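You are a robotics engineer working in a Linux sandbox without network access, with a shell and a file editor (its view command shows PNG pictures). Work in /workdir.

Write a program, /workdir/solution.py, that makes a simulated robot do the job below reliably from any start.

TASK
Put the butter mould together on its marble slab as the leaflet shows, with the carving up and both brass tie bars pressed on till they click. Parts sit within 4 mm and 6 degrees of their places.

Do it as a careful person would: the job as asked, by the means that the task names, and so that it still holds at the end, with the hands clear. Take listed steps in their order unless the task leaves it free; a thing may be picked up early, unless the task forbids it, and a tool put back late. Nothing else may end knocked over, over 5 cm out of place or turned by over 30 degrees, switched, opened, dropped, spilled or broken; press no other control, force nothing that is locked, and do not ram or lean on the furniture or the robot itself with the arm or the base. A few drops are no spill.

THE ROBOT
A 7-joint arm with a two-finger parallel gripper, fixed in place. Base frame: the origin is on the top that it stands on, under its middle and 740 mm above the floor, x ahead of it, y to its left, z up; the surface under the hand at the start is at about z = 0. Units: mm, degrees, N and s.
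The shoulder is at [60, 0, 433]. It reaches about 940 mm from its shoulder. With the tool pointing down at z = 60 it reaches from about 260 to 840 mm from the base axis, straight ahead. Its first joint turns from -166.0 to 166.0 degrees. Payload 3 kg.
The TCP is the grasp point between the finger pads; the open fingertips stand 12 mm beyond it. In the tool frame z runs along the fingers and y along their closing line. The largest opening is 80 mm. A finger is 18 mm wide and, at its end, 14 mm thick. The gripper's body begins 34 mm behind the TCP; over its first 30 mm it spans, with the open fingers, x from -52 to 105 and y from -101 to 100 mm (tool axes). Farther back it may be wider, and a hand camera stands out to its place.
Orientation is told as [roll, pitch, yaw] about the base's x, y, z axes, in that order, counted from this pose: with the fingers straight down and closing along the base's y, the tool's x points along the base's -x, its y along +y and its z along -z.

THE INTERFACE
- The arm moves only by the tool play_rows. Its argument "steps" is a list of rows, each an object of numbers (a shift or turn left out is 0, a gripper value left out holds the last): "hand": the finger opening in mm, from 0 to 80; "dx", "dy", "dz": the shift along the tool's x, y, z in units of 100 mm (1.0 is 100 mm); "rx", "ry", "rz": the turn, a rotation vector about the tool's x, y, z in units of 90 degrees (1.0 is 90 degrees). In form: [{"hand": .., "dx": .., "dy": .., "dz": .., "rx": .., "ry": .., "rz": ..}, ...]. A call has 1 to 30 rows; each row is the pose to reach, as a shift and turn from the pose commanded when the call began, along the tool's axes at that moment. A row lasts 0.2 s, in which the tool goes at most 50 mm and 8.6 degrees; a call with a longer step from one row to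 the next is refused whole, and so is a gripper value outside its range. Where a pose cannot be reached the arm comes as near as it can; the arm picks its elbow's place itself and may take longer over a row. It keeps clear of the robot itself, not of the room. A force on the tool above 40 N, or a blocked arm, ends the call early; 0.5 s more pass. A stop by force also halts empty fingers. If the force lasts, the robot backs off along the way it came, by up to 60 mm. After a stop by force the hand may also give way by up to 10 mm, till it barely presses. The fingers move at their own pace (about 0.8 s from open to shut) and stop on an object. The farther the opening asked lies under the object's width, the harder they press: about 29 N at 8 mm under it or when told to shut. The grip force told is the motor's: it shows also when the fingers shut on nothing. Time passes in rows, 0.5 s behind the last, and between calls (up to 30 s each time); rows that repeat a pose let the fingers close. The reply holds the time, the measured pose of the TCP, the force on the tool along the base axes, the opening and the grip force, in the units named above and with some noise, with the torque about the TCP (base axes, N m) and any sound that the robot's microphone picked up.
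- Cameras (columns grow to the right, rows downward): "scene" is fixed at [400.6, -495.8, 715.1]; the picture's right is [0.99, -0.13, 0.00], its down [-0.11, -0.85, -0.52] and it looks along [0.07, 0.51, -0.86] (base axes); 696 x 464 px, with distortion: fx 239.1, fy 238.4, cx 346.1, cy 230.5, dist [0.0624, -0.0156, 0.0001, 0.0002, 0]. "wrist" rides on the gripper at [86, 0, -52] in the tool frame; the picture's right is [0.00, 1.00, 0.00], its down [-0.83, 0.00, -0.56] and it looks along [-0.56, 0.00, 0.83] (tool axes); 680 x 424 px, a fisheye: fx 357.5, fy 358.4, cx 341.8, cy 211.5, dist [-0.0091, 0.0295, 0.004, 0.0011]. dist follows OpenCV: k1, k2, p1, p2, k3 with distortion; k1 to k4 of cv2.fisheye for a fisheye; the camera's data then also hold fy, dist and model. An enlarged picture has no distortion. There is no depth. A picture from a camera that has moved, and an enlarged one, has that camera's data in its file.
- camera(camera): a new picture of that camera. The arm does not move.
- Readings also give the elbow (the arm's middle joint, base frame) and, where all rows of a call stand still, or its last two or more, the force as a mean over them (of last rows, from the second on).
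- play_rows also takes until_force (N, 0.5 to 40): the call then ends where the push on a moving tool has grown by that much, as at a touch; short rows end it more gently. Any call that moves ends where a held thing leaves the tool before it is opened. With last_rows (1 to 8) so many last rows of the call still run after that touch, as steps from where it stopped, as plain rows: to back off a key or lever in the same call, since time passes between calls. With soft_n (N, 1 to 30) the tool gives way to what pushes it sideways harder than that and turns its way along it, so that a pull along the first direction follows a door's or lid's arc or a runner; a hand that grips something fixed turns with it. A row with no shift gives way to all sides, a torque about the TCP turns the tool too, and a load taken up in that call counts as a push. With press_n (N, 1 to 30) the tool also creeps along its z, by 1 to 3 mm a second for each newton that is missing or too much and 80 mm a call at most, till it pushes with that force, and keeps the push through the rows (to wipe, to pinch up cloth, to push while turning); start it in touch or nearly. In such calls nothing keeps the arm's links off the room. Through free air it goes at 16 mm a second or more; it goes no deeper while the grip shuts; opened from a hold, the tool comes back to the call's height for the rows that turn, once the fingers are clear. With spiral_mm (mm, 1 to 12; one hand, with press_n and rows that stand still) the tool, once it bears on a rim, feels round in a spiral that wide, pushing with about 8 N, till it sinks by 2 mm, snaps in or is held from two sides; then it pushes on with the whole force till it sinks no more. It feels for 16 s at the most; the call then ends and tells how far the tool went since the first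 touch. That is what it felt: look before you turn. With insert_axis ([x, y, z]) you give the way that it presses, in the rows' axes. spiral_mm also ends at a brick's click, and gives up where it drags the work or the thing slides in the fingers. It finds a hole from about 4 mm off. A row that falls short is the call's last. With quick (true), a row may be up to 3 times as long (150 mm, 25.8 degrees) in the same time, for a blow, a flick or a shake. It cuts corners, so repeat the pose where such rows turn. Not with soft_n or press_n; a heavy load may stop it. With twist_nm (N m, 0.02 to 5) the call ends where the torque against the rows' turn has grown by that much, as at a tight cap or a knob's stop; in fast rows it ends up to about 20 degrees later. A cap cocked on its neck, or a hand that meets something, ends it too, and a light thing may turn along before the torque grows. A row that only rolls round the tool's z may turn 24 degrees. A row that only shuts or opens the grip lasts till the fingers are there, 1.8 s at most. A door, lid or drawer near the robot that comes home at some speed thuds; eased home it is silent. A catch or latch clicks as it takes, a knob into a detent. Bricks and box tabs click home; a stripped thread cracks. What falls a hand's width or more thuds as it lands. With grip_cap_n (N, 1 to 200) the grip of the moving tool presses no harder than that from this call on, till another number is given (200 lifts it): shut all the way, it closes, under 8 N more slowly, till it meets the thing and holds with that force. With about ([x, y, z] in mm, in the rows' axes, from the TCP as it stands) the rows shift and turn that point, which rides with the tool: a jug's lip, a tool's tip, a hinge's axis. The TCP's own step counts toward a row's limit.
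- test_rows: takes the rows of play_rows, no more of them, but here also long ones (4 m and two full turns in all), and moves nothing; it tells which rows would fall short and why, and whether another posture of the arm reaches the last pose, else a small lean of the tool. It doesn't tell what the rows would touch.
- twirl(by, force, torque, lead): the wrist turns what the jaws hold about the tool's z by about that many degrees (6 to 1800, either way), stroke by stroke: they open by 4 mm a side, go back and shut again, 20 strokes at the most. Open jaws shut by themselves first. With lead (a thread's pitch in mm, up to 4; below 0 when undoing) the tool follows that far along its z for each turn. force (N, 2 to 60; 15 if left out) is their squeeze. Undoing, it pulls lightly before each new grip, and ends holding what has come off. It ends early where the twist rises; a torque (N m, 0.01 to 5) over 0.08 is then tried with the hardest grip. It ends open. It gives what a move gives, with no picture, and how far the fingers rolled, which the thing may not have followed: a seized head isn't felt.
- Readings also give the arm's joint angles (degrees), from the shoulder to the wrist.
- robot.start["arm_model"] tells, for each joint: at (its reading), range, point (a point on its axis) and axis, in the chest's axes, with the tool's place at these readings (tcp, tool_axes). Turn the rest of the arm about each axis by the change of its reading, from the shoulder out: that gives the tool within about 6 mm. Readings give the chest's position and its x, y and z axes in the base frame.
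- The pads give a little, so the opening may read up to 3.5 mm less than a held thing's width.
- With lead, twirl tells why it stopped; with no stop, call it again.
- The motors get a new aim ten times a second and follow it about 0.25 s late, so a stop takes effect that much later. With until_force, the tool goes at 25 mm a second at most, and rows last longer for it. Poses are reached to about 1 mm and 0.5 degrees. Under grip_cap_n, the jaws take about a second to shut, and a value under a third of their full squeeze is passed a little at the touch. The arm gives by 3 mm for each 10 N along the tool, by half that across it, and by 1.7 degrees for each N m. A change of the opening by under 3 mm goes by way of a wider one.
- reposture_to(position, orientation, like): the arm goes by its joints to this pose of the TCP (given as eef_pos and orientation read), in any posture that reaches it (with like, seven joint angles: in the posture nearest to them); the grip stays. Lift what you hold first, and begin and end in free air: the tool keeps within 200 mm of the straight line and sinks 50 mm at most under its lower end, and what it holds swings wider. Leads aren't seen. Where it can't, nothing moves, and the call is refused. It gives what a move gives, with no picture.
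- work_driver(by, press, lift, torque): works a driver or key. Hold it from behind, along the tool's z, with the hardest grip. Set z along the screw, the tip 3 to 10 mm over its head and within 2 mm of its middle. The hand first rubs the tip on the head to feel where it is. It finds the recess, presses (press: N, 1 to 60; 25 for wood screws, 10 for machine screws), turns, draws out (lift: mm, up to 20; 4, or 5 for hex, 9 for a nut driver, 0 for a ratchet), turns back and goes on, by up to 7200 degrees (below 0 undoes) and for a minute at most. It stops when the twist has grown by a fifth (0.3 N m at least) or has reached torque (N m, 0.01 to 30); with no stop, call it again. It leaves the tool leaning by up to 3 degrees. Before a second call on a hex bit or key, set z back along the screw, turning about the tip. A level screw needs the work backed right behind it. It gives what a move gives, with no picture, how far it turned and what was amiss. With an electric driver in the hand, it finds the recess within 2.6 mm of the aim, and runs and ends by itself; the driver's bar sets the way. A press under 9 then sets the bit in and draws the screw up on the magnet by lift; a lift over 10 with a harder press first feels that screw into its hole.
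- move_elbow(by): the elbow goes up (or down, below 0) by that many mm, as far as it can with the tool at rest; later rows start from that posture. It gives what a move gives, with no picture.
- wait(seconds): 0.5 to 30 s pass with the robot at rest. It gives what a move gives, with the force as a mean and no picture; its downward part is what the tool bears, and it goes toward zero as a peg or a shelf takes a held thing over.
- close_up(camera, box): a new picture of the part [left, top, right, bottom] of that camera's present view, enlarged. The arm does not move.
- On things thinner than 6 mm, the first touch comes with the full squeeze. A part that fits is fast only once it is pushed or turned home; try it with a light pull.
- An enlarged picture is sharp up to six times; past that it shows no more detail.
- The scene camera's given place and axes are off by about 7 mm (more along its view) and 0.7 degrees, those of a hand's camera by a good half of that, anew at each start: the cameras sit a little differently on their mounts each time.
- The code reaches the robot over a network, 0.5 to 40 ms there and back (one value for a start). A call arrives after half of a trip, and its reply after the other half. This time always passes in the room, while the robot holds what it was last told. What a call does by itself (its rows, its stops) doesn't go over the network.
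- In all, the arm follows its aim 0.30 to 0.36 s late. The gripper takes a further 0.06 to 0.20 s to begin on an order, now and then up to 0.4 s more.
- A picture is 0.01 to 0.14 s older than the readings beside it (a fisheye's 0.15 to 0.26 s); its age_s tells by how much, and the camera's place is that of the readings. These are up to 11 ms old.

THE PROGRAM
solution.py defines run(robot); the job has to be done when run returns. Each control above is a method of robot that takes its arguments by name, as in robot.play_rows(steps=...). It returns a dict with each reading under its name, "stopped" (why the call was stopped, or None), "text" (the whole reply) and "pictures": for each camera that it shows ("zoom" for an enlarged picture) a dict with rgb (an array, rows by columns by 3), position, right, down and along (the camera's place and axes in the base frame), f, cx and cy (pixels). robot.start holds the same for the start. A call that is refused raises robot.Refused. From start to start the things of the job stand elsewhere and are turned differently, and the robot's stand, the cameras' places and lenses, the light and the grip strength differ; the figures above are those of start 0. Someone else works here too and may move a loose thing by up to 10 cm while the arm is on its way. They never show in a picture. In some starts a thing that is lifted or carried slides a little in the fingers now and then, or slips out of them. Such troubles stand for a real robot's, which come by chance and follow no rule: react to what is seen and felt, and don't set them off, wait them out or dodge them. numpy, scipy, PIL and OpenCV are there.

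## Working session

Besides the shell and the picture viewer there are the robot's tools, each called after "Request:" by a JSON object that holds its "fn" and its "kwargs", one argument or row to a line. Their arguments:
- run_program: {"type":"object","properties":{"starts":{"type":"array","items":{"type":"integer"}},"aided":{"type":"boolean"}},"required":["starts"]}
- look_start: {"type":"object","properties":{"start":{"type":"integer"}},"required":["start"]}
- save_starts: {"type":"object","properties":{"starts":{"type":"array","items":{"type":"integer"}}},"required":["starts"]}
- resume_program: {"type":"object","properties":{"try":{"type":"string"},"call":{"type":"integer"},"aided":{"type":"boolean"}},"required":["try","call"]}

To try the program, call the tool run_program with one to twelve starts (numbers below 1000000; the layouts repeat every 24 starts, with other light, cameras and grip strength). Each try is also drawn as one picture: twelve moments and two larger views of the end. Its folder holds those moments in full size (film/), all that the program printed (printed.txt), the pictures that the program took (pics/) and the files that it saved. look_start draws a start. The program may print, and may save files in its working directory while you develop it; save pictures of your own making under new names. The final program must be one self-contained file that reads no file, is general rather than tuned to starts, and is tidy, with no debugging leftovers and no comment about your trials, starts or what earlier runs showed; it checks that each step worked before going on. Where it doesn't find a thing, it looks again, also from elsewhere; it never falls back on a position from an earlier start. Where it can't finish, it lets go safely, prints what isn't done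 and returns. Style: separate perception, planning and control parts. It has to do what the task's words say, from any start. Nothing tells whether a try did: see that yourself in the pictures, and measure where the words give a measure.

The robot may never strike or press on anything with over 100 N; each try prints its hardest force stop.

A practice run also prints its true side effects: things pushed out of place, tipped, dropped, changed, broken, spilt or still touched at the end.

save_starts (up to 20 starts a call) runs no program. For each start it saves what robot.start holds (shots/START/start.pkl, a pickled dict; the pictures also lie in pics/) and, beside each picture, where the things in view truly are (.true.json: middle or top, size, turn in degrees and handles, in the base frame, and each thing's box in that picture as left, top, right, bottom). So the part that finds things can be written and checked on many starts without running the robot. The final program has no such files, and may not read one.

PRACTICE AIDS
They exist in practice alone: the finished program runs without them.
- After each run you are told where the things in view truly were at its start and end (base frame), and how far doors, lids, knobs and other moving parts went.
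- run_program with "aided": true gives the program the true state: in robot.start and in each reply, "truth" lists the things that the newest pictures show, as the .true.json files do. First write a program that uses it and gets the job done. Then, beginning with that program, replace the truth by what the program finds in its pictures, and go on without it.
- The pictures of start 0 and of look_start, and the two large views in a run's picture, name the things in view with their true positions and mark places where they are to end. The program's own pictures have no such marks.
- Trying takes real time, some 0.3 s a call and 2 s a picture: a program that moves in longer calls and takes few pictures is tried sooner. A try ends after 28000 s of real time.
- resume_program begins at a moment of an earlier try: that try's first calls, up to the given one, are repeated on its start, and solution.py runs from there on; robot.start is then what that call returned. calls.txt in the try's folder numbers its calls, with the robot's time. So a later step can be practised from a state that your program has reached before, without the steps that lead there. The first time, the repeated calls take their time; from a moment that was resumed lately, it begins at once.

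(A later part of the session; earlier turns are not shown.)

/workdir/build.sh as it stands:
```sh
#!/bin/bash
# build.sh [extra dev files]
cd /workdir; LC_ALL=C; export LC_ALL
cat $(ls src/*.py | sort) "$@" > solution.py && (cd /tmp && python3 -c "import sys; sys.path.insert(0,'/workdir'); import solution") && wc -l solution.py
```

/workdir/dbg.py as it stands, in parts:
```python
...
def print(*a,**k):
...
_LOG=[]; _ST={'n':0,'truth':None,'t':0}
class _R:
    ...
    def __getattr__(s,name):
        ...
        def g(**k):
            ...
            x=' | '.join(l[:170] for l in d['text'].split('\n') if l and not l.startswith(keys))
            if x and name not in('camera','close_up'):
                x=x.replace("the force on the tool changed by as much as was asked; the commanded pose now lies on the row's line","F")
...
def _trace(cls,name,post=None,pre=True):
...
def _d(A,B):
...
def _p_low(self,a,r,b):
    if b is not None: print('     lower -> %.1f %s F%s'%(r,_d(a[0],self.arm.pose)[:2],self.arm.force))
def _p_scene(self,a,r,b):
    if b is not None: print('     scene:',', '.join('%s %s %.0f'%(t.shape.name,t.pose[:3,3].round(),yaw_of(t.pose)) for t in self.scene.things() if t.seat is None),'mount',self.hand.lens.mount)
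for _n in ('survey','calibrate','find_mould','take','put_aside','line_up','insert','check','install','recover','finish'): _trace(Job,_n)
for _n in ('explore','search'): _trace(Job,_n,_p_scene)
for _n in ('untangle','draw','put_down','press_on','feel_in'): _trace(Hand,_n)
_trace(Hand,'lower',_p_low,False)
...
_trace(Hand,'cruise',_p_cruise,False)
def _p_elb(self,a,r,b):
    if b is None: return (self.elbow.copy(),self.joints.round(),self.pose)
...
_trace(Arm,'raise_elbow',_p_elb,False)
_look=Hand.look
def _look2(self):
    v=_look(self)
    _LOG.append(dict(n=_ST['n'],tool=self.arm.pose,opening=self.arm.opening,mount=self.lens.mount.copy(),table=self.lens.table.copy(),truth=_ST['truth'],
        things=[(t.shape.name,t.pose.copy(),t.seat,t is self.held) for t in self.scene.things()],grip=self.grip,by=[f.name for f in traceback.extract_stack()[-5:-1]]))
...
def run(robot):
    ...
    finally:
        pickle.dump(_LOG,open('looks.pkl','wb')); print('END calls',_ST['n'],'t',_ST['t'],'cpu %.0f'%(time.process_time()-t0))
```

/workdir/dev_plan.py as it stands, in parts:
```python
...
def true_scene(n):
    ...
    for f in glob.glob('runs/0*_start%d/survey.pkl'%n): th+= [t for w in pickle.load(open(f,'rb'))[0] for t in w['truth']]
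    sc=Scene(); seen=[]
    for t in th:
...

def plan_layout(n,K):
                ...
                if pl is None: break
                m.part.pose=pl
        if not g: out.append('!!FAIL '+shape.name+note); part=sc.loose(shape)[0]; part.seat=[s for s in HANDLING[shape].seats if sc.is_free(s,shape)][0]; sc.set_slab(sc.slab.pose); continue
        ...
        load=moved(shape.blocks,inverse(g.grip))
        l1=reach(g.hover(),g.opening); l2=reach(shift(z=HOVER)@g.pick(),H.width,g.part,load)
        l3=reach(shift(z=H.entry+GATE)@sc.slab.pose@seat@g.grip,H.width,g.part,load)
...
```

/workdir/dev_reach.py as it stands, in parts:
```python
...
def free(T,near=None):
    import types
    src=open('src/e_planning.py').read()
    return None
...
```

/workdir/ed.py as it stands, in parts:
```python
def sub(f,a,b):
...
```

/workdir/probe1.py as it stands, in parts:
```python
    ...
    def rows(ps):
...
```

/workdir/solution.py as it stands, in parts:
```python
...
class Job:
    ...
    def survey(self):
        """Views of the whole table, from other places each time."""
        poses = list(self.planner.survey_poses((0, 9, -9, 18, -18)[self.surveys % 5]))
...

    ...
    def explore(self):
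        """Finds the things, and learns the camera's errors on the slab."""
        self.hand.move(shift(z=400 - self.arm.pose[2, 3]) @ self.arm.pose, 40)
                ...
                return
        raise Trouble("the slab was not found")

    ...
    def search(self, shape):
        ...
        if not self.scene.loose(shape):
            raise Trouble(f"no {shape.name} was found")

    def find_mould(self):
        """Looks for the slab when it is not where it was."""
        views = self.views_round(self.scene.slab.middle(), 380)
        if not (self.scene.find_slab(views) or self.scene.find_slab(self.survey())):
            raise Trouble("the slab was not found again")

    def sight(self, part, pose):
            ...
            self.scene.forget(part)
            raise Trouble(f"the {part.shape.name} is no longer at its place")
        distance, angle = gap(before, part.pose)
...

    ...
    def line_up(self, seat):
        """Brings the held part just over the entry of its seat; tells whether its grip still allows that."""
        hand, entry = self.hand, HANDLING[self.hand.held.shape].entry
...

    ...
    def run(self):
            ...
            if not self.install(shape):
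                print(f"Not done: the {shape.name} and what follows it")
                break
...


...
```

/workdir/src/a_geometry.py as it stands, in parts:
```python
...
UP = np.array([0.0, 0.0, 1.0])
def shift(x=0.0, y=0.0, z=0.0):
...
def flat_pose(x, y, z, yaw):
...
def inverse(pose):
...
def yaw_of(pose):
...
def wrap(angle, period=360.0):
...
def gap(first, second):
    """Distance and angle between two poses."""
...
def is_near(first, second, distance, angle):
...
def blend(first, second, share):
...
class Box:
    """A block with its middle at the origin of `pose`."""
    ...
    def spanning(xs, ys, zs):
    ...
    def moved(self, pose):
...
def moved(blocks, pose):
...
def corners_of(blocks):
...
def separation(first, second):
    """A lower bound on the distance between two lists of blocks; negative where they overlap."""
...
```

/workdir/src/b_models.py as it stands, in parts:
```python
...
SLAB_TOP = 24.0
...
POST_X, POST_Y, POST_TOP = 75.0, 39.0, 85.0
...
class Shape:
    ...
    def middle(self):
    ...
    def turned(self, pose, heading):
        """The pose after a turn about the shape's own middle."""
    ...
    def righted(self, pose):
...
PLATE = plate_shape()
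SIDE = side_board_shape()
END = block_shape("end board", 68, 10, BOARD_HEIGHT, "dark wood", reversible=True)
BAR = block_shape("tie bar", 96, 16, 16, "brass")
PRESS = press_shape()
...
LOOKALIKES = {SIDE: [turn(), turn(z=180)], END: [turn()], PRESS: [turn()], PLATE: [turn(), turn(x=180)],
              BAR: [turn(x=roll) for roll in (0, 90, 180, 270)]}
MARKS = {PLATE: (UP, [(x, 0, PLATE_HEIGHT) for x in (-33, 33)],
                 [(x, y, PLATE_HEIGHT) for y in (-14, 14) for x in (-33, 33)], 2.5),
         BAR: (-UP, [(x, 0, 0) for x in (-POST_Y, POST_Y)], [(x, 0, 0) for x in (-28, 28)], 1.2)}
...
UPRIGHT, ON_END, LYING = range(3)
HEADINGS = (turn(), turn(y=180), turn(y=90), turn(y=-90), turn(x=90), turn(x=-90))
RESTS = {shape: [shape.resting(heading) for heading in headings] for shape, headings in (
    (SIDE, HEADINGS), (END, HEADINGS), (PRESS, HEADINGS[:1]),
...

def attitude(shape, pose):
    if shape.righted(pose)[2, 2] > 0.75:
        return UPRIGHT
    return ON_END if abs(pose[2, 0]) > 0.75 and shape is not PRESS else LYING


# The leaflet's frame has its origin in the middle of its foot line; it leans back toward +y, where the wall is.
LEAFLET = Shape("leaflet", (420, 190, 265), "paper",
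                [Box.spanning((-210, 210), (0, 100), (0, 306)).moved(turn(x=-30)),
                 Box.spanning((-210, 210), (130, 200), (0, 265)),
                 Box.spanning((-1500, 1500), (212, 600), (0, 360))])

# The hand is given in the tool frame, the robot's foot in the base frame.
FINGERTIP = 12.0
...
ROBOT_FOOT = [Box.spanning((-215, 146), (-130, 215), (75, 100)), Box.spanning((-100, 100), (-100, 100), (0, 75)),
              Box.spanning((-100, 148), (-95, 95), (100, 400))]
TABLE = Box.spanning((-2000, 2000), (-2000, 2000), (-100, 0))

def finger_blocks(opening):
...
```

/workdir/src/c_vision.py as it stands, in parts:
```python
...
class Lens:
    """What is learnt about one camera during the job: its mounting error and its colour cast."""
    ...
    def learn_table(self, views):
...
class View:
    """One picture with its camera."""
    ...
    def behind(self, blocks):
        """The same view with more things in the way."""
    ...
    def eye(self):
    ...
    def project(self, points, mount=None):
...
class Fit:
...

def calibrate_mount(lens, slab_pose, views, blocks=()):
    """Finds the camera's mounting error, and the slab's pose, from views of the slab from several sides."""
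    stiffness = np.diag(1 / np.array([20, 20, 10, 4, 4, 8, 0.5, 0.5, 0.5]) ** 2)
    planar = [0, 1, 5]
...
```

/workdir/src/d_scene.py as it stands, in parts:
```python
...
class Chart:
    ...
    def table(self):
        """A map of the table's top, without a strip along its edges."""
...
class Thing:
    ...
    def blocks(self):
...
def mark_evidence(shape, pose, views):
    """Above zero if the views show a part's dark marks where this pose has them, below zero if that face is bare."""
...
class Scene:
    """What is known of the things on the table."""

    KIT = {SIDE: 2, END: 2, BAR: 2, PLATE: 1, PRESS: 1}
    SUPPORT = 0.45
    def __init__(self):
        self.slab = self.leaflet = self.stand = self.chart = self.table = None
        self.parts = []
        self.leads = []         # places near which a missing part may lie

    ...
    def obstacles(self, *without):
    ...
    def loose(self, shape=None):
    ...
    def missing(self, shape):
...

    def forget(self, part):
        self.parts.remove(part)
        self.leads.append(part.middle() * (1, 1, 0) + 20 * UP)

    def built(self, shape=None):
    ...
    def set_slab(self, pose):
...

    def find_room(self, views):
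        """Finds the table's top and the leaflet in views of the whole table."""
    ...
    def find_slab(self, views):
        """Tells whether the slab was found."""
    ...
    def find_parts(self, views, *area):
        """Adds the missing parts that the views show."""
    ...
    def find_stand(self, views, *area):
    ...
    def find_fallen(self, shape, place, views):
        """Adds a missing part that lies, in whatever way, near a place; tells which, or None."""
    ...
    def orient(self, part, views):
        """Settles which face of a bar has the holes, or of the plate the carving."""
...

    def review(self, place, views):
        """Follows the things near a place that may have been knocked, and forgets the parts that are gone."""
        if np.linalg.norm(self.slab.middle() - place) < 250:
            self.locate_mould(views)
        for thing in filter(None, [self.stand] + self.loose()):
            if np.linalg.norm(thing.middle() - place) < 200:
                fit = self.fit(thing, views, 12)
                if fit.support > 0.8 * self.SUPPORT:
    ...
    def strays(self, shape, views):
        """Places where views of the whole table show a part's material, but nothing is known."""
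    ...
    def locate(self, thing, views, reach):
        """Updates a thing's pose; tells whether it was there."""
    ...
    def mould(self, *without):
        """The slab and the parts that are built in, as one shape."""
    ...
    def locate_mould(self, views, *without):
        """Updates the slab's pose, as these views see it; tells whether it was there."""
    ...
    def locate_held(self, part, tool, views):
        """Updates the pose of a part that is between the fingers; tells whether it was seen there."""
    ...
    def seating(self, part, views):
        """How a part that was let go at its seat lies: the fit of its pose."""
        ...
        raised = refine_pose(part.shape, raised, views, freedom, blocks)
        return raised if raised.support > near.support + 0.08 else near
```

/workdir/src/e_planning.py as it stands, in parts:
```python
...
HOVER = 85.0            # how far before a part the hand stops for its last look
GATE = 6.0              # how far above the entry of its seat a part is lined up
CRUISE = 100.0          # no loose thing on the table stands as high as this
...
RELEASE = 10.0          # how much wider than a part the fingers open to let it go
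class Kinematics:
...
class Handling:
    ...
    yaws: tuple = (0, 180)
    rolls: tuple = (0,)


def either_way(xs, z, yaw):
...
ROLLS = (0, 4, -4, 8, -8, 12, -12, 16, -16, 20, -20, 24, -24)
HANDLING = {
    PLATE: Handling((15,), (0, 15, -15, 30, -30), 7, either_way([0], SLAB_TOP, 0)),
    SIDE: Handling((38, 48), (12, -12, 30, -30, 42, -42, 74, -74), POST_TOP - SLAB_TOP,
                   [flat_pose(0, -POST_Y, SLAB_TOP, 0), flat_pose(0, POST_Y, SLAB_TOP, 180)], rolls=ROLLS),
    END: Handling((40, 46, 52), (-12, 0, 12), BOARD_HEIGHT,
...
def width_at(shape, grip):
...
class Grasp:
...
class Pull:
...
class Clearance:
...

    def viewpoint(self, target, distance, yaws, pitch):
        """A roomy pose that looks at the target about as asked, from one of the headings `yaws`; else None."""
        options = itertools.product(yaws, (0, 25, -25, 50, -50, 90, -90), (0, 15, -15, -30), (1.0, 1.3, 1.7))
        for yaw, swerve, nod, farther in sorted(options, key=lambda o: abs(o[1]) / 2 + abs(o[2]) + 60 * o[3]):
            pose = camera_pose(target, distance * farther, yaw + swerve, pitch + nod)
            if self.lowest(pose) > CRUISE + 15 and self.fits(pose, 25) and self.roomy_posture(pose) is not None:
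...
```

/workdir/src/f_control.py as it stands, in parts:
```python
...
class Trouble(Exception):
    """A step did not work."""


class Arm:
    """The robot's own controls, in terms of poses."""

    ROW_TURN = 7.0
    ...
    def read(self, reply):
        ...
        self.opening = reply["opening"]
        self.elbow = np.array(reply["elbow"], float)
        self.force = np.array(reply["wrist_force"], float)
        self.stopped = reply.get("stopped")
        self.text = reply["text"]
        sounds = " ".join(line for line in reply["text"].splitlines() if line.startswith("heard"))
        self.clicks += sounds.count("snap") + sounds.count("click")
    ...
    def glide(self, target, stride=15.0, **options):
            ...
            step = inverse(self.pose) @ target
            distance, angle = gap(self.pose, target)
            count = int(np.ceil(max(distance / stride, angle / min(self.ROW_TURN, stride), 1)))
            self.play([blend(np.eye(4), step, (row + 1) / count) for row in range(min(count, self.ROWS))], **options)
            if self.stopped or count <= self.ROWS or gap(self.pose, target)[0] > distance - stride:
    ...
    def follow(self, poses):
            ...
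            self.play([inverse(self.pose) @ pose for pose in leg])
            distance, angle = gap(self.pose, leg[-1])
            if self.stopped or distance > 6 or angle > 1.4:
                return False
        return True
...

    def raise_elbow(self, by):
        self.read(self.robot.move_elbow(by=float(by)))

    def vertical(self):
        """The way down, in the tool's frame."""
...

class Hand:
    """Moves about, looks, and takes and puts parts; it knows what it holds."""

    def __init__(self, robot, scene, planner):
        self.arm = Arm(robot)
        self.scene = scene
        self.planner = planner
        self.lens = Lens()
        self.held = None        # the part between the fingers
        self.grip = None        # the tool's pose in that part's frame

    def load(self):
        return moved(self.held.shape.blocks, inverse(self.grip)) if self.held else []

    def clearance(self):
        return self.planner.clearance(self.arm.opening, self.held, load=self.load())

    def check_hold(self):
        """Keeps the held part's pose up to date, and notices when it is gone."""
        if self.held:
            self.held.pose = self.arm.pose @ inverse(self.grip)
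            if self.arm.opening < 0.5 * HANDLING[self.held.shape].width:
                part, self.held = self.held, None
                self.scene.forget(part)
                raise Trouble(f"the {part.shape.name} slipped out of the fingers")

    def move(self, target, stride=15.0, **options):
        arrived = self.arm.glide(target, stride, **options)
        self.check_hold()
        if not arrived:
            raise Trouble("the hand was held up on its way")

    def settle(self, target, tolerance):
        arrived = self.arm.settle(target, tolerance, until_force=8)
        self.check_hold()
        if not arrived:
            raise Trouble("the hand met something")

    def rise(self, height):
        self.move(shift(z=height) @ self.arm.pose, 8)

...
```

```bash
cd /workdir && python3 - <<'E'
from ed import sub
s=open('src/b_models.py').read()
a=s.index('RESTS = {'); b=s.index('def attitude')
s=s[:a]+'\n\n'+s[b:]
s=s.replace('''and shape is not PRESS else LYING
''','''and shape is not PRESS else LYING


def rests(shape):
    """The ways in which a part can be set on the table, the most upright first."""
    return sorted(map(shape.resting, HEADINGS[:1] if shape.knob else HEADINGS), key=lambda pose: attitude(shape, pose))


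RESTS = {shape: rests(shape) for shape in LOOKALIKES}
''')
open('src/b_models.py','w').write(s)
sub('src/d_scene.py',"self.leads = []         # places near which a missing part may lie","self.leads = []         # the shapes of parts to look for, each with the place where it was last known")
sub('src/d_scene.py',"self.leads.append(part.middle() * (1, 1, 0) + 20 * UP)","self.leads.append((part.shape, part.middle() * (1, 1, 0) + 20 * UP))")
sub('src/d_scene.py','''    def forget(self, part):''','''    def next_shape(self):
        """What the leaflet asks for next; None when all is built in."""
        return next((shape for shape, count in self.KIT.items() if len(self.built(shape)) < count), None)

    def on_slab(self, part):
        return separation(moved(part.blocks(), shift(z=-SLAB_TOP / 2)), self.slab.blocks()) < -1 or separation(
            part.blocks(), self.mould_blocks()) < 1

    def mould_blocks(self):
        return [block for thing in [self.slab] + self.built() for block in thing.blocks()]

    def forget(self, part):''')
sub('src/d_scene.py','''        return separation(moved(part.blocks(), shift(z=-SLAB_TOP / 2)), self.slab.blocks()) < -1 or separation(
            part.blocks(), self.mould_blocks()) < 1

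    def mould_blocks(self):
        return [block for thing in [self.slab] + self.built() for block in thing.blocks()]
''','''        return separation(part.blocks(), [OVER_SLAB.moved(self.slab.pose)]) < 0
''')
sub('src/b_models.py','''TABLE = Box''','''OVER_SLAB = Box.spanning((-105, 105), (-65, 65), (SLAB_TOP, 200))
TABLE = Box''')
sub('src/d_scene.py','KIT = {SIDE: 2, END: 2, BAR: 2, PLATE: 1, PRESS: 1}','KIT = {PLATE: 1, SIDE: 2, END: 2, BAR: 2, PRESS: 1}     # in the order of the leaflet')

f='src/f_control.py'
sub(f,'''    """A step did not work."""
''','''    """A step did not work."""


class Slip(Trouble):
    """The held part has left the fingers."""
''')
sub(f,'''        self.elbow = np.array(reply["elbow"], float)
        self.force = np.array(reply["wrist_force"], float)
''','')
sub(f,'''        self.text = reply["text"]
''','')
sub(f,'''    def raise_elbow(self, by):
        self.read(self.robot.move_elbow(by=float(by)))

''','')
sub(f,'''            distance, angle = gap(self.pose, leg[-1])
            if self.stopped or distance > 6 or angle > 1.4:
''','''            if self.stopped or not is_near(self.pose, leg[-1], 6, 1.4):
''')
sub(f,'''            distance, angle = gap(self.pose, target)
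            if distance < tolerance and angle < 0.7 * tolerance:
''','''            if is_near(self.pose, target, tolerance, 0.7 * tolerance):
''')
s=open(f).read()
a=s.index('class Hand:')
s=s[:a]+'''class Hand:
    """Moves about, looks, and takes and puts parts; it knows what it holds."""

    def __init__(self, robot, scene, planner):
        self.arm = Arm(robot)
        self.scene = scene
        self.planner = planner
        self.lens = Lens()
        self.held = None        # the part between the fingers
        self.grip = None        # the tool's pose in that part's frame

    def load(self):
        return moved(self.held.shape.blocks, inverse(self.grip)) if self.held else []

    def clearance(self):
        return self.planner.clearance(self.arm.opening, self.held, load=self.load())

    def check_hold(self):
        """Keeps the held part's pose up to date, and notices when it is gone."""
        if self.held:
            self.held.pose = self.arm.pose @ inverse(self.grip)
            if self.arm.opening < 0.6 * width_at(self.held.shape, self.grip):
                part, self.held = self.held, None
                self.scene.forget(part)
                self.arm.grip(0)
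                raise Slip(f"the {part.shape.name} slipped out of the fingers")

    # ---- moving

    def check_way(self, arrived):
        if not arrived:
            self.arm.rest()
        self.check_hold()
        if not arrived:
            raise Trouble("the hand was held up on its way")

    def move(self, target, stride=15.0, **options):
        self.check_way(self.arm.glide(target, stride, **options))

    def settle(self, target, tolerance):
        self.check_way(self.arm.settle(target, tolerance, until_force=8))

    def rise(self, height):
        self.move(shift(z=height) @ self.arm.pose, 8)

    def travel(self, goal):
        """Goes to a pose by a way that keeps clear of the known things."""
        clearance = self.clearance()
        way_in = clearance.way_out(goal)
        if way_in is None:
            raise Trouble("there is no way to the next pose")
        if is_near(self.arm.pose, goal, 60, 25) and clearance.can_glide([self.arm.pose, goal]):
            way_in = [goal, goal]
        else:
            self.cruise(way_in[-1], clearance)
        for corner in way_in[-2::-1]:
            if not is_near(self.arm.pose, corner, 2, 1):
                self.move(corner, 10, **({"until_force": 12} if clearance.lowest(corner) < CRUISE - 5 else {}))

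    def cruise(self, pose, clearance):
        """Gets out into the open and goes to a roomy pose."""
        for attempt in range(4):
            way_out = clearance.way_out(self.arm.pose) or [self.arm.pose, shift(z=40) @ self.arm.pose]
            for corner in way_out[1:] + [shift(z=50) @ way_out[-1]] * (attempt > 1):
                if not is_near(self.arm.pose, corner, 2, 1):
                    self.arm.glide(corner, 15)
                    self.check_hold()
            route = clearance.route(self.arm.pose, pose)
            arrived = route is not None and self.arm.follow(route)
            self.check_way(not (route and self.arm.stopped))
            self.straighten(clearance)
            if arrived:
                return
        raise Trouble("the arm finds no way")

    def straighten(self, clearance):
        """Takes out, in small steps and with the tool at rest, the twist that the arm gathers as it follows rows."""
        pose, joints = self.arm.pose, clearance.posture(self.arm.pose)
        count = 0 if joints is None else int(np.abs(joints - self.arm.joints).max() / 30 + 0.5)
        for like in np.linspace(self.arm.joints, joints, count + 1)[1:] if count else ():
            self.arm.swing(pose, like)
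            self.check_hold()

    # ---- looking

    def look(self):
        picture = self.arm.picture()
        self.check_hold()
        return View(picture, self.lens, moved(finger_blocks(self.arm.opening), self.arm.pose) + ROBOT_FOOT)

    def look_closely(self, view, points):
        """An enlargement of the part of the present view that shows the points."""
        pixels = view.project(points)
        low = np.maximum(pixels.min(axis=0) - 12, 0)
        high = np.minimum(pixels.max(axis=0) + 12, (view.width, view.height))
        return View(self.arm.enlarged([int(value) for value in (*low, *high)]), self.lens, view.covers)

    def look_from(self, pose):
        self.travel(pose)
        return self.look().behind(moved(self.load(), self.arm.pose))

    def look_at(self, target, distance, swerve=0.0, pitch=10.0):
        """A view of a point from about this distance, or None; the heading is counted from the way outward."""
        bearing = self.planner.kinematics.bearing(target)
        pose = self.clearance().viewpoint(target, distance, bearing + swerve, pitch)
        return None if pose is None else self.look_from(pose)

    def look_at_held(self):
        """Measures how the held part sits between the fingers; gives the view."""
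        view = self.look()
        if self.scene.locate_held(self.held, self.arm.pose, [view]):
            self.grip = inverse(self.held.pose) @ self.arm.pose
        return view

    # ---- handling parts

    def take(self, grasp):
        """From its hover pose, grasps a part and lifts it."""
        part, pick = grasp.part, grasp.pick()
        self.move(pick @ shift(z=-0.6 * HOVER), 5, until_force=8)
        self.settle(pick @ shift(z=-0.6 * HOVER), 1.2)
        self.move(pick, 3, until_force=6)
        self.settle(pick, 0.8)
        self.arm.grip(0)
        if abs(self.arm.opening - grasp.width()) > 4:
            self.arm.grip(grasp.opening())
            self.move(grasp.hover(), 8)
            raise Trouble(f"the fingers missed the {part.shape.name}")
        error = inverse(pick) @ self.arm.pose
        self.held, self.grip = part, grasp.grip @ shift(error[0, 3], 0, error[2, 3])
        self.move(shift(z=25) @ self.arm.pose, 4)
        self.move(shift(z=HOVER) @ pick, 10)

    def let_go(self):
        part, self.held = self.held, None
        self.arm.grip(width_at(part.shape, self.grip) + RELEASE)

    def lower(self, target, depth, stride, force):
        """Goes straight down till the hand is `depth` under the target, or meets something; tells the height left."""
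        start = (self.arm.pose - target)[2, 3]
        for height in np.linspace(start, -depth, int(np.ceil(abs(start + depth) / (12 * stride))) + 1)[1:]:
            aim = blend(shift(z=target[2, 3] - self.arm.pose[2, 3]) @ self.arm.pose, target, 0.6)
            self.arm.glide(shift(z=height) @ aim, stride, until_force=force)
            self.check_hold()
            if self.arm.stopped:
                break
        return (self.arm.pose - target)[2, 3]

    def feel_in(self):
        """Feels for the opening under the held part."""
        self.arm.play([np.eye(4)] * 3, press_n=5, spiral_mm=3.5, insert_axis=self.arm.vertical().tolist())
        self.check_hold()

    def put_down(self, place):
        """From above it, sets the held part down at a place on the table."""
        part, target = self.held, place @ self.grip
        self.lower(shift(z=10) @ target, 0, 5, 5)
        if not self.arm.stopped:
            self.settle(shift(z=10) @ target, 0.6)
            self.lower(target, 10, 1.0, 3)
        height = (self.arm.pose - target)[2, 3]
        self.let_go()
        part.pose = part.shape.righted(place)
        if abs(height) > 4 or np.abs(place[2, :3]).max() < 0.999:
            self.scene.forget(part)
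        self.rise(HOVER)

    def draw(self, pull):
        """From above it, presses on a part and draws it along the table."""
        touch = pull.part.pose @ pull.touch
        self.move(shift(z=10) @ touch, 4, until_force=6)
        self.lower(touch, 6, 1.0, 4)
        down, step = self.arm.vertical(), self.arm.pose[:3, :3].T @ pull.step[:3, 3]
        count = min(Arm.ROWS - 2, int(np.linalg.norm(step) / 3) + 1)
        self.arm.play([shift(*3 * down)] * 2 + [shift(*3 * down + step * (row + 1) / count) for row in range(count)])
        pull.part.pose = pull.step @ pull.part.pose
        self.scene.forget(pull.part)
        self.rise(40)

    def press_on(self, touch, force):
        """Presses with the shut fingertips where the pose `touch` has them; tells how far above it they stopped."""
        self.arm.grip(0)
        self.travel(shift(z=40) @ touch)
        self.lower(shift(z=12) @ touch, 0, 3, 5)
        height = self.lower(touch, 12, 1.2, force)
        self.rise(40 - height)
        return height
'''
open(f,'w').write(s)
sub('src/e_planning.py','''    def viewpoint(self, target, distance, yaws, pitch):
        """A roomy pose that looks at the target about as asked, from one of the headings `yaws`; else None."""
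        options = itertools.product(yaws, (0, 25, -25, 50, -50, 90, -90), (0, 15, -15, -30), (1.0, 1.3, 1.7))
        for yaw, swerve, nod, farther in sorted(options, key=lambda o: abs(o[1]) / 2 + abs(o[2]) + 60 * o[3]):
''','''    def viewpoint(self, target, distance, yaw, pitch):
        """A roomy pose that looks at the target about as asked; None if there is none."""
        options = itertools.product((0, 25, -25, 50, -50, 90, -90), (0, 15, -15, -30, 30), (1.0, 1.3, 1.7))
        for swerve, nod, farther in sorted(options, key=lambda way: abs(way[0]) / 2 + abs(way[1]) + 60 * way[2]):
''')
E
cat > src/g_job.py <<'E'


# ======================================================================================
# The job
# ======================================================================================


class Job:
    PATIENCE = 30       # moves that may be made without getting a further part in

    def __init__(self, robot):
        self.scene = Scene()
        self.planner = Planner(Kinematics(robot.start), self.scene)
        self.hand = Hand(robot, self.scene, self.planner)
        self.arm = self.hand.arm
        self.surveys = self.searches = 0
        self.keep_clear = None      # the place of a part whose neighbour is being put aside
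        self.stuck = False          # whether a part in the mould has withstood pressing

    @contextmanager
    def heading_for(self, pose):
        """If the steps toward a pose of the tool fail, another way will be planned the next time."""
        try:
            yield
        except Trouble as trouble:
            if not isinstance(trouble, Slip):
                self.planner.shunned.append(pose)
            raise

    # ---- finding things

    def survey(self):
        """Views of the whole table, from other places each time."""
        poses = list(self.planner.survey_poses((0, 9, -9, 18, -18)[self.surveys % 5]))
        self.surveys += 1
        if gap(self.arm.pose, poses[0])[0] > gap(self.arm.pose, poses[3])[0]:
            poses = poses[3::-1] + poses[:3:-1]
        return [self.hand.look_from(pose) for pose in poses if self.hand.clearance().way_out(pose)]

    def views_round(self, target, distance, swerves, pitches=itertools.repeat(10)):
        views = [self.hand.look_at(target, distance, swerve, pitch) for swerve, pitch in zip(swerves, pitches)]
        return [view for view in views if view is not None]

    def explore(self):
        """Finds the things, and learns the camera's errors on the slab."""
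        if self.arm.pose[2, 3] < 380:
            self.hand.move(shift(z=400 - self.arm.pose[2, 3]) @ self.arm.pose, 40)
        views = self.survey()
        self.hand.lens.learn_table(views)
        self.scene.find_room(views)
        if not self.scene.find_slab(views):
            raise Trouble("the slab was not found")
        self.calibrate()
        self.scene.find_stand(views)
        if self.scene.stand:
            views += self.views_round(self.scene.stand.middle() + 20 * UP, 300, (-60, 60))
            self.scene.find_stand(views)
        self.scene.find_parts(views)
        self.scene.leads = [(shape, None) for shape in Scene.KIT for _ in range(self.scene.missing(shape))]
        self.scene.explored = True

    def calibrate(self):
        slab, views = self.scene.slab, []
        for distance, swerve, pitch in ((330, -90, 15), (400, 0, 30), (230, 0, 10), (330, 90, 15)):
            view = self.hand.look_at(slab.middle(), distance, swerve, pitch)
            if view is not None:
                views.append(self.hand.look_closely(view, corners_of(slab.blocks())))
        fit, mount = calibrate_mount(self.hand.lens.mount, slab.pose, views)
        if fit.support < Scene.SUPPORT:
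            raise Trouble("the slab was not where it seemed to be")
        self.hand.lens.mount = mount
        self.scene.set_slab(fit.pose)

    def search(self, shape, place):
        """Looks for a missing part: first round the place where it was last known, then all over the table."""
        if place is not None and self.search_near(shape, place):
            return
        places = self.scene.strays(shape, self.survey())
        places += [thing.middle() for thing in (self.scene.stand, self.scene.slab) if thing is not None]
        if not any(self.search_near(shape, place) for place in places):
            raise Trouble(f"no {shape.name} was found")

    def search_near(self, shape, place):
        """Looks round a place, from other sides each time; tells whether the part was found."""
        swerves = np.array([-85, 0, 85]) + (0, 25, -25)[self.searches % 3]
        self.searches += 1
        views = self.views_round(place, 320, swerves, (10, -20, 10))
        part = self.scene.find_fallen(shape, place, views) if views else None
        if part is None:
            return False
        if np.linalg.norm((part.middle() - place)[:2]) > 70 or part.attitude() != UPRIGHT or shape in MARKS:
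            heading = yaw_of(part.pose) - self.planner.kinematics.bearing(part.middle())
            closer = self.views_round(part.middle(), 220, sorted(wrap(heading + np.array([-90, 90]))), (20, 20))
            self.scene.parts.remove(part)
            part = self.scene.find_fallen(shape, part.middle(), views + closer)
            if part is None:
                return False
            if shape in MARKS:
                self.scene.orient(part, views + closer)
        seat = self.planner.seat_under(part)
        self.scene.review(part, views)
        if seat is not None and shape is self.scene.next_shape() and not self.stuck:
            self.scene.build_in(part, seat)
            self.press_home(part)
        return True

    def find_mould(self):
        """Looks for the slab when it is not where it was."""
        views = self.views_round(self.scene.slab.middle(), 380, (-70, 0, 70))
        if not (self.scene.locate_mould(views) or self.scene.find_slab(views) or self.scene.find_slab(self.survey())):
            raise Trouble("the slab was not found again")

    def sight(self, part, pose):
        """Goes to a pose near a part and looks; tells whether the part was about as expected."""
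        before = part.pose
        if not self.scene.locate(part, [self.hand.look_from(pose)], 8):
            self.scene.forget(part)
            raise Trouble(f"the {part.shape.name} is no longer at its place")
        return is_near(before, part.pose, 15, 12)

    # ---- taking a part

    def fetch(self, shape):
        """Makes one move toward holding a part of this shape; what has fallen is seen to first."""
        parts = self.scene.loose(shape)
        parts = (list(filter(self.scene.on_slab, self.scene.loose()))
                 or [part for part in parts if part.attitude() != UPRIGHT] or parts)
        move = min(filter(None, map(self.planner.grasp_to_advance, parts)), key=lambda grasp: grasp.awkwardness, default=None)
        move, self.keep_clear = move or first(map(self.planner.way_to_take, parts)), None
        for part in parts:
            if move is None:
                move, self.keep_clear = self.planner.blocker(part), part.middle()
        if move is None:
            self.planner.shunned.clear()
            self.scene.forget(parts[0])
            raise Trouble(f"the {parts[0].shape.name} cannot be reached")
        (self.take if isinstance(move, Grasp) else self.pull)(move)

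    def take(self, grasp):
        self.arm.grip(grasp.opening())
        with self.heading_for(grasp.pick()):
            if self.sight(grasp.part, grasp.hover()) and self.planner.can_pick(grasp, margin=0.5):
                self.hand.take(grasp)
                self.stuck = False

    def pull(self, pull):
        self.arm.grip(0)
        with self.heading_for(pull.part.pose @ pull.touch):
            if self.sight(pull.part, pull.hover()):
                self.hand.draw(pull)

    def put_aside(self):
        """Sets the held part on the table, as upright as its grip allows."""
        hand, part = self.hand, self.hand.held
        place = self.planner.parking(part, hand.grip, self.keep_clear)
        if place is None:
            self.planner.shunned.clear()
            raise Trouble(f"there is no room to put the {part.shape.name} down")
        with self.heading_for(place @ hand.grip):
            grip = hand.grip
            hand.travel(shift(z=HOVER) @ place @ grip)
            hand.look_at_held()
            if is_near(grip, hand.grip, 12, 8) and self.planner.can_set(part, hand.grip, place, HOVER):
                hand.put_down(place)

    # ---- building a part in

    def line_up(self, seat):
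        """Brings the held part just over the entry of its seat; tells whether its grip still allows that."""
        hand, part = self.hand, self.hand.held
        entry = HANDLING[part.shape].entry

        def gate():
            return shift(z=entry + GATE) @ self.scene.slab.pose @ seat

        for height in (30, 0, 0, 0):
            target = shift(z=height) @ gate() @ hand.grip
            if height and not hand.clearance().way_out(target):
                target = hand.clearance().way_out(gate() @ hand.grip)[-1]
            hand.travel(target)
            if not height:
                hand.settle(target, 0.5)
            if not self.scene.locate_mould([hand.look_at_held()]):
                self.find_mould()
                return False
            if not self.planner.can_set(part, hand.grip, self.scene.slab.pose @ seat, entry):
                return False
            if is_near(part.pose, gate(), 1.5, 1.0):
                break
        hand.settle(gate() @ hand.grip, 0.4)
        return True

    def insert(self, seat):
        """Lowers the held part from the gate into its seat, and lets go of it."""
        hand, part = self.hand, self.hand.held
        entry, target = HANDLING[part.shape].entry, self.scene.slab.pose @ seat @ hand.grip
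        gate, clicks = self.arm.pose, self.arm.clicks
        if hand.lower(shift(z=entry) @ target, 4, 0.9, 4) > -3 and self.arm.stopped:
            hand.feel_in()
        if hand.lower(target, 4, 1.5, 8) > 5:
            hand.feel_in()
            if hand.lower(target, 4, 1.5, 8) > 6:
                hand.move(gate, 4)
                raise Trouble(f"the {part.shape.name} did not go in")
        if part.shape is BAR:
            hand.lower(target, 12, 1.2, 22)
        height = (self.arm.pose - target)[2, 3]
        hand.let_go()
        self.scene.build_in(part, seat)
        part.fast = self.arm.clicks > clicks
        hand.rise(max(entry + GATE, 30))
        if abs(height) > 2 or not self.scene.is_home(part, [hand.look()]):
            self.press_home(part)

    def press_home(self, part):
        """Presses on a part in the mould, and feels whether it then stands at its proper height."""
        clicks = self.arm.clicks
        for x in HANDLING[part.shape].pressing:
            touch = first(self.planner.touches(part, [(x, 0)]))
            if touch is not None and abs(self.hand.press_on(part.pose @ touch, 22)) > 3:
                self.stuck = True
                self.scene.forget(part)
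                raise Trouble(f"the {part.shape.name} does not sit in its place")
        part.fast |= self.arm.clicks > clicks

    def install(self, shape):
        """Makes one move toward having a further part of this shape in the mould."""
        part = self.hand.held
        if part is None:
            return self.fetch(shape) if self.scene.loose(shape) else self.search(shape, None)
        seat = self.planner.seat_for(part, self.hand.grip) if part.shape is shape and self.keep_clear is None else None
        if seat is None:
            return self.put_aside()
        with self.heading_for(self.scene.slab.pose @ seat @ self.hand.grip):
            lined_up = self.line_up(seat)
        if lined_up:
            self.insert(seat)

    def inspect(self):
        """Looks the finished mould over from two sides, and presses on what seems to stand proud."""
        views = self.views_round(self.scene.slab.middle() + 50 * UP, 240, (-50, 50), (0, 0))
        for part in self.scene.built():
            if not self.scene.is_home(part, views):
                self.press_home(part)

    # ---- the whole

    def assemble(self):
        """Tells whether the mould is finished."""
        moves = most = 0
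        while moves < self.PATIENCE:
            moves += 1
            if len(self.scene.built()) > most:
                moves, most = 0, len(self.scene.built())
                self.planner.shunned.clear()
            try:
                if not self.scene.explored:
                    self.explore()
                elif self.scene.leads and self.hand.held is None:
                    self.search(*self.scene.leads.pop(0))
                elif self.scene.next_shape() is not None:
                    self.install(self.scene.next_shape())
                else:
                    self.inspect()
                    return True
            except Trouble as trouble:
                print(f"Trying again: {trouble}")
        return False

    def withdraw(self):
        """Puts down what is still in the hand, and moves the hand clear of the things."""
        for _ in range(4):
            try:
                if self.hand.held is not None:
                    self.put_aside()
                if self.hand.held is None:
                    return self.scene.slab and self.hand.look_at(self.scene.slab.middle(), 330)
            except Trouble as trouble:
                print(f"While withdrawing: {trouble}")

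    def report(self, inspected):
        undone = [f"{count - len(self.scene.built(shape))} {shape.name} not in place"
                  for shape, count in Scene.KIT.items() if len(self.scene.built(shape)) < count]
        undone += ["no click heard from a tie bar" for bar in self.scene.built(BAR) if not bar.fast]
        undone += [] if inspected else ["the last check"]
        print("Not done: " + "; ".join(undone) if undone else "The butter mould is put together.")


def run(robot):
    job = Job(robot)
    inspected = job.assemble()
    job.withdraw()
    job.report(inspected)
E
python3 - <<'E'
from ed import sub
sub('src/c_vision.py','''def calibrate_mount(lens, slab_pose, views, blocks=()):
    """Finds the camera's mounting error, and the slab's pose, from views of the slab from several sides."""
''','''def calibrate_mount(slab_pose, views, blocks=()):
    """Finds the slab's pose, and the camera's mounting error, from views of the slab from several sides."""
    lens = views[0].lens
''')
sub('src/g_job.py','''        fit, mount = calibrate_mount(self.hand.lens.mount, slab.pose, views)
        if fit.support < Scene.SUPPORT:
            raise Trouble("the slab was not where it seemed to be")
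        self.hand.lens.mount = mount
''','''        fit = calibrate_mount(slab.pose, views) if views else Fit(slab.pose)
        if fit.support < Scene.SUPPORT:
            self.hand.lens.mount, self.scene.slab = np.zeros(6), None
            raise Trouble("the slab was not where it seemed to be")
''')
f='src/d_scene.py'
sub(f,'''        self.parts = []
''','''        self.explored = False
        self.parts = []
''')
sub(f,'''    def find_room(self''','''    def build_in(self, part, seat):
        part.seat, part.pose = seat, self.slab.pose @ seat

    def find_room(self''')
sub(f,'''    def review(self, place, views):
        """Follows the things near a place that may have been knocked, and forgets the parts that are gone."""
        if np.linalg.norm(self.slab.middle() - place) < 250:
            self.locate_mould(views)
        for thing in filter(None, [self.stand] + self.loose()):
            if np.linalg.norm(thing.middle() - place) < 200:
''','''    def review(self, fallen, views):
        """Follows the things that a fallen part may have knocked, and forgets the parts that are gone."""
        if separation(fallen.blocks(), self.slab.blocks()) < 40:
            self.locate_mould(views)
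        for thing in filter(None, [self.stand] + self.loose()):
            if thing is not fallen and separation(fallen.blocks(), thing.blocks()) < 70:
''')
sub(f,'''        return raised if raised.support > near.support + 0.08 else near''','''        return raised if raised.support > near.support + 0.08 else near

    def is_home(self, part, views):
        """Whether a part that was built in looks as it should; a bar must also have clicked."""
        self.locate_mould(views, part)
        fit = self.seating(part, views)
        offset = inverse(part.pose) @ fit.pose
        placed = fit.support > 0.8 * self.SUPPORT and offset[2, 3] < 2.2 and is_near(np.eye(4), offset, 4, 2.5)
        return (placed or fit.count < 25) and (part.fast or part.shape is not BAR)''')
f='src/e_planning.py'
sub(f,'''    rolls: tuple = (0,)
''','''    rolls: tuple = (0,)
    pressing: tuple = (0,)      # where along it a part is pressed home
''')
sub(f,'''flat_pose(0, POST_Y, SLAB_TOP, 180)], rolls=ROLLS),''','''flat_pose(0, POST_Y, SLAB_TOP, 180)], rolls=ROLLS,
                   pressing=(0, -40, 40)),''')
s=open('dbg.py').read()
a=s.index("def _p_elb"); b=s.index("_look=Hand.look")
s=s[:a]+'''def _p_str(self,a,r,b):
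    if b is None: return (self.arm.joints.round(),self.arm.pose,_ST['t'])
    if _ST['t']>b[2] and (gap(b[1],self.arm.pose)[0]>2 or _ST.get('v')): print('     straighten',b[0],'->',self.arm.joints.round(),'tool %.1f %.1f'%gap(b[1],self.arm.pose),'%.1fs'%(_ST['t']-b[2]))
_trace(Hand,'straighten',_p_str,False)
_FALL=[]
_ff=Scene.find_fallen
def _ff2(self,shape,place,views):
    things=[(t.shape.name,t.pose.copy(),t.seat,False) for t in self.things()]
    r=_ff(self,shape,place,views)
    _FALL.append(dict(shape=shape.name,place=place,things=things,looks=[v.index for v in views],found=None if r is None else r.pose.copy(),n=_ST['n']))
    tr=[t for v in views for t in (_LOG[v.index]['truth'] or []) if shape.name in t['name']]
    tr=min(tr,key=lambda t:np.linalg.norm(np.subtract(t['centre'],place if r is None else r.middle())),default=None)
    print('     fallen %s ->'%shape.name,None if r is None else '%s att %d up %s'%(r.middle(),r.attitude(),(r.pose[2,:3]*100).round()),'true',tr and (tr['centre'],tr.get('tilt'),tr['foot_top_z']))
    return r
Scene.find_fallen=_ff2
def _p_or(self,a,r,b):
    if b is None: return a[0].pose.copy()
    print('     orient',['%.2f'%mark_evidence(a[0].shape,a[0].shape.turned(b,h),[v.behind(self.obstacles(a[0])) for v in a[1]]) for h in LOOKALIKES[a[0].shape]],'up',(a[0].pose[2,:3]*100).round())
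_trace(Scene,'orient',_p_or,False)
'''+s[b:]
s=s.replace("    v=_look(self)\n","    v=_look(self); v.index=len(_LOG)\n")
s=s.replace("pickle.dump(_LOG,open('looks.pkl','wb'));","pickle.dump(_LOG,open('looks.pkl','wb')); pickle.dump(_FALL,open('falls.pkl','wb'));")
s=s.replace("""('survey','calibrate','find_mould','take','put_aside','line_up','insert','check','install','recover','finish')""","""('survey','calibrate','find_mould','take','put_aside','line_up','insert','press_home','inspect','withdraw','search','pull')""")
s=s.replace("for _n in ('explore','search'):","for _n in ('explore',):").replace(" F%s'%(r,_d(a[0],self.arm.pose)[:2],self.arm.force))","'%(r,_d(a[0],self.arm.pose)[:2]))")
s=s.replace("('untangle','draw','put_down','press_on','feel_in')","('put_down','feel_in')")
s=s.replace("if x and name not in('camera','close_up'):","if x and name not in('camera','close_up') and not (x.startswith('stopped in row') and 'as much as was asked' in x and 'heard' not in x):")
open('dbg.py','w').write(s)
s=open('dev_plan.py').read()
s=s.replace("sc=Scene(); seen=[]","sc=Scene(); seen=[]; sc.is_table=lambda p:True").replace("g.opening)","g.opening())").replace("H.width","g.width()").replace("m.part.pose=pl","m.part.pose=m.part.shape.righted(pl)")
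open('dev_plan.py','w').write(s)
E
./build.sh; export OMP_NUM_THREADS=1 OPENBLAS_NUM_THREADS=1; time python3 dev_plan.py 2>&1 | tail -30 | cut -c1-230
```

```text
2411 solution.py
0  6s carv(o0 h19 p30 r0) ok side(o30 h38 p0 r0) ok ok ok tie (o12 h15 p0 r0) ok
1  56s [park butter press [ 320. -203.]][pull 100 lean 19 at [-4. -7.]]ok ok ok ok end (o-12 h52 p0 r0) ok !!routetie (o0 h18 p20 r0) ok
2  9s ok ok side(o30 h48 p0 r12S) ok end (o-12 h52 p0 r0) ok ok ok
3  3s ok ok side(o-12 h48 p0 r0) ok end (o12 h52 p0 r0) tie (o0 h16 p-10 r0) tie (o24 h16 p-10 r0) ok
4  6s carv(o15 h16 p-10 r0) ok ok ok ok ok tie (o0 h16 p-10 r0) ok
5 noleaf 6s carv(o0 h18 p20 r0) ok side(o-12 h38 p0 r8) ok ok ok tie (o24 h18 p-20 r0) ok
6  10s ok ok side(o30 h38 p-10 r0) ok ok ok tie (o24 h19 p-30 r0) ok
7  6s carv(o0 h19 p30 r0) ok side(o30 h38 p-10 r0) ok ok ok ok ok
8 noleaf 7s ok ok side(o30 h38 p-10 r8S) ok end (o12 h46 p0 r0) ok ok ok
9  6s ok ok ok ok ok tie (o-12 h15 p0 r0) tie (o-24 h16 p10 r0) ok
10  65s [park tie bar [ 370. -113.]][park butter press [ 455. -144.]][pull 100 lean 19 at [-4.  7.]]carv(o0 h16 p10 r0) ok side(o30 h38 p0 r0) ok end (o-12 h52 p0 r0) tie (o24 h15 p0 r0) tie (o0 h16 p-10 r0) ok
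11  20s [pull 100 lean 19 at [-39.  -6.]]carv(o-15 h16 p10 r0) ok side(o74 h38 p0 r24S) ok ok ok ok ok
12  9s carv(o-15 h18 p20 r0) ok side(o12 h38 p-10 r8) ok ok ok tie (o24 h15 p0 r0) ok
13 noleaf 6s ok ok side(o30 h38 p0 r0) ok ok ok tie (o24 h16 p-10 r0) ok
14  11s [park carved plate [377.  91.]]ok ok side(o12 h38 p0 r8) ok ok tie (o-24 h16 p10 r0) [pull 50 lean 0 at [0. 0.]]ok butt(o0 h62 p-7 r0)
15  7s ok ok ok ok end (o-12 h40 p10 r0) ok tie (o0 h16 p-10 r0) ok
16  7s ok ok ok ok ok tie (o0 h16 p10 r0) tie (o-24 h20 p40 r0) ok
17  5s carv(o-30 h16 p10 r0) ok ok ok end (o-12 h46 p0 r0) ok tie (o0 h16 p10 r0) ok
18 noleaf 7s ok side(o30 h38 p0 r0) side(o74 h38 p-20 r0) ok ok ok tie (o24 h18 p-20 r0) ok
19  42s [park butter press [ 301. -287.]][pull 130 lean 19 at [-31.  12.]]carv(o0 h16 p10 r0) ok ok ok ok ok tie (o-24 h18 p20 r0) ok
20  15s [park carved plate [ -20. -320.]]ok ok side(o30 h38 p-10 r0) ok end (o12 h40 p-10 r0) ok tie (o12 h16 p-10 r0) butt(o0 h62 p-7 r0)
21  10s [park carved plate [377.  91.]]ok ok side(o74 h38 p-20 r0) ok ok tie (o-24 h15 p0 r0) tie (o-24 h20 p40 r0) ok
22  7s carv(o-30 h16 p10 r0) ok side(o-74 h38 p10 r0) ok end (o-12 h52 p0 r0) ok tie (o0 h16 p-10 r0) ok
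23 noleaf 7s ok ok side(o-12 h48 p0 r0) ok end (o-12 h46 p0 r0) ok tie (o-12 h16 p10 r0) ok
real	2m50.044s
user	5m15.304s
sys	0m1.892s
```

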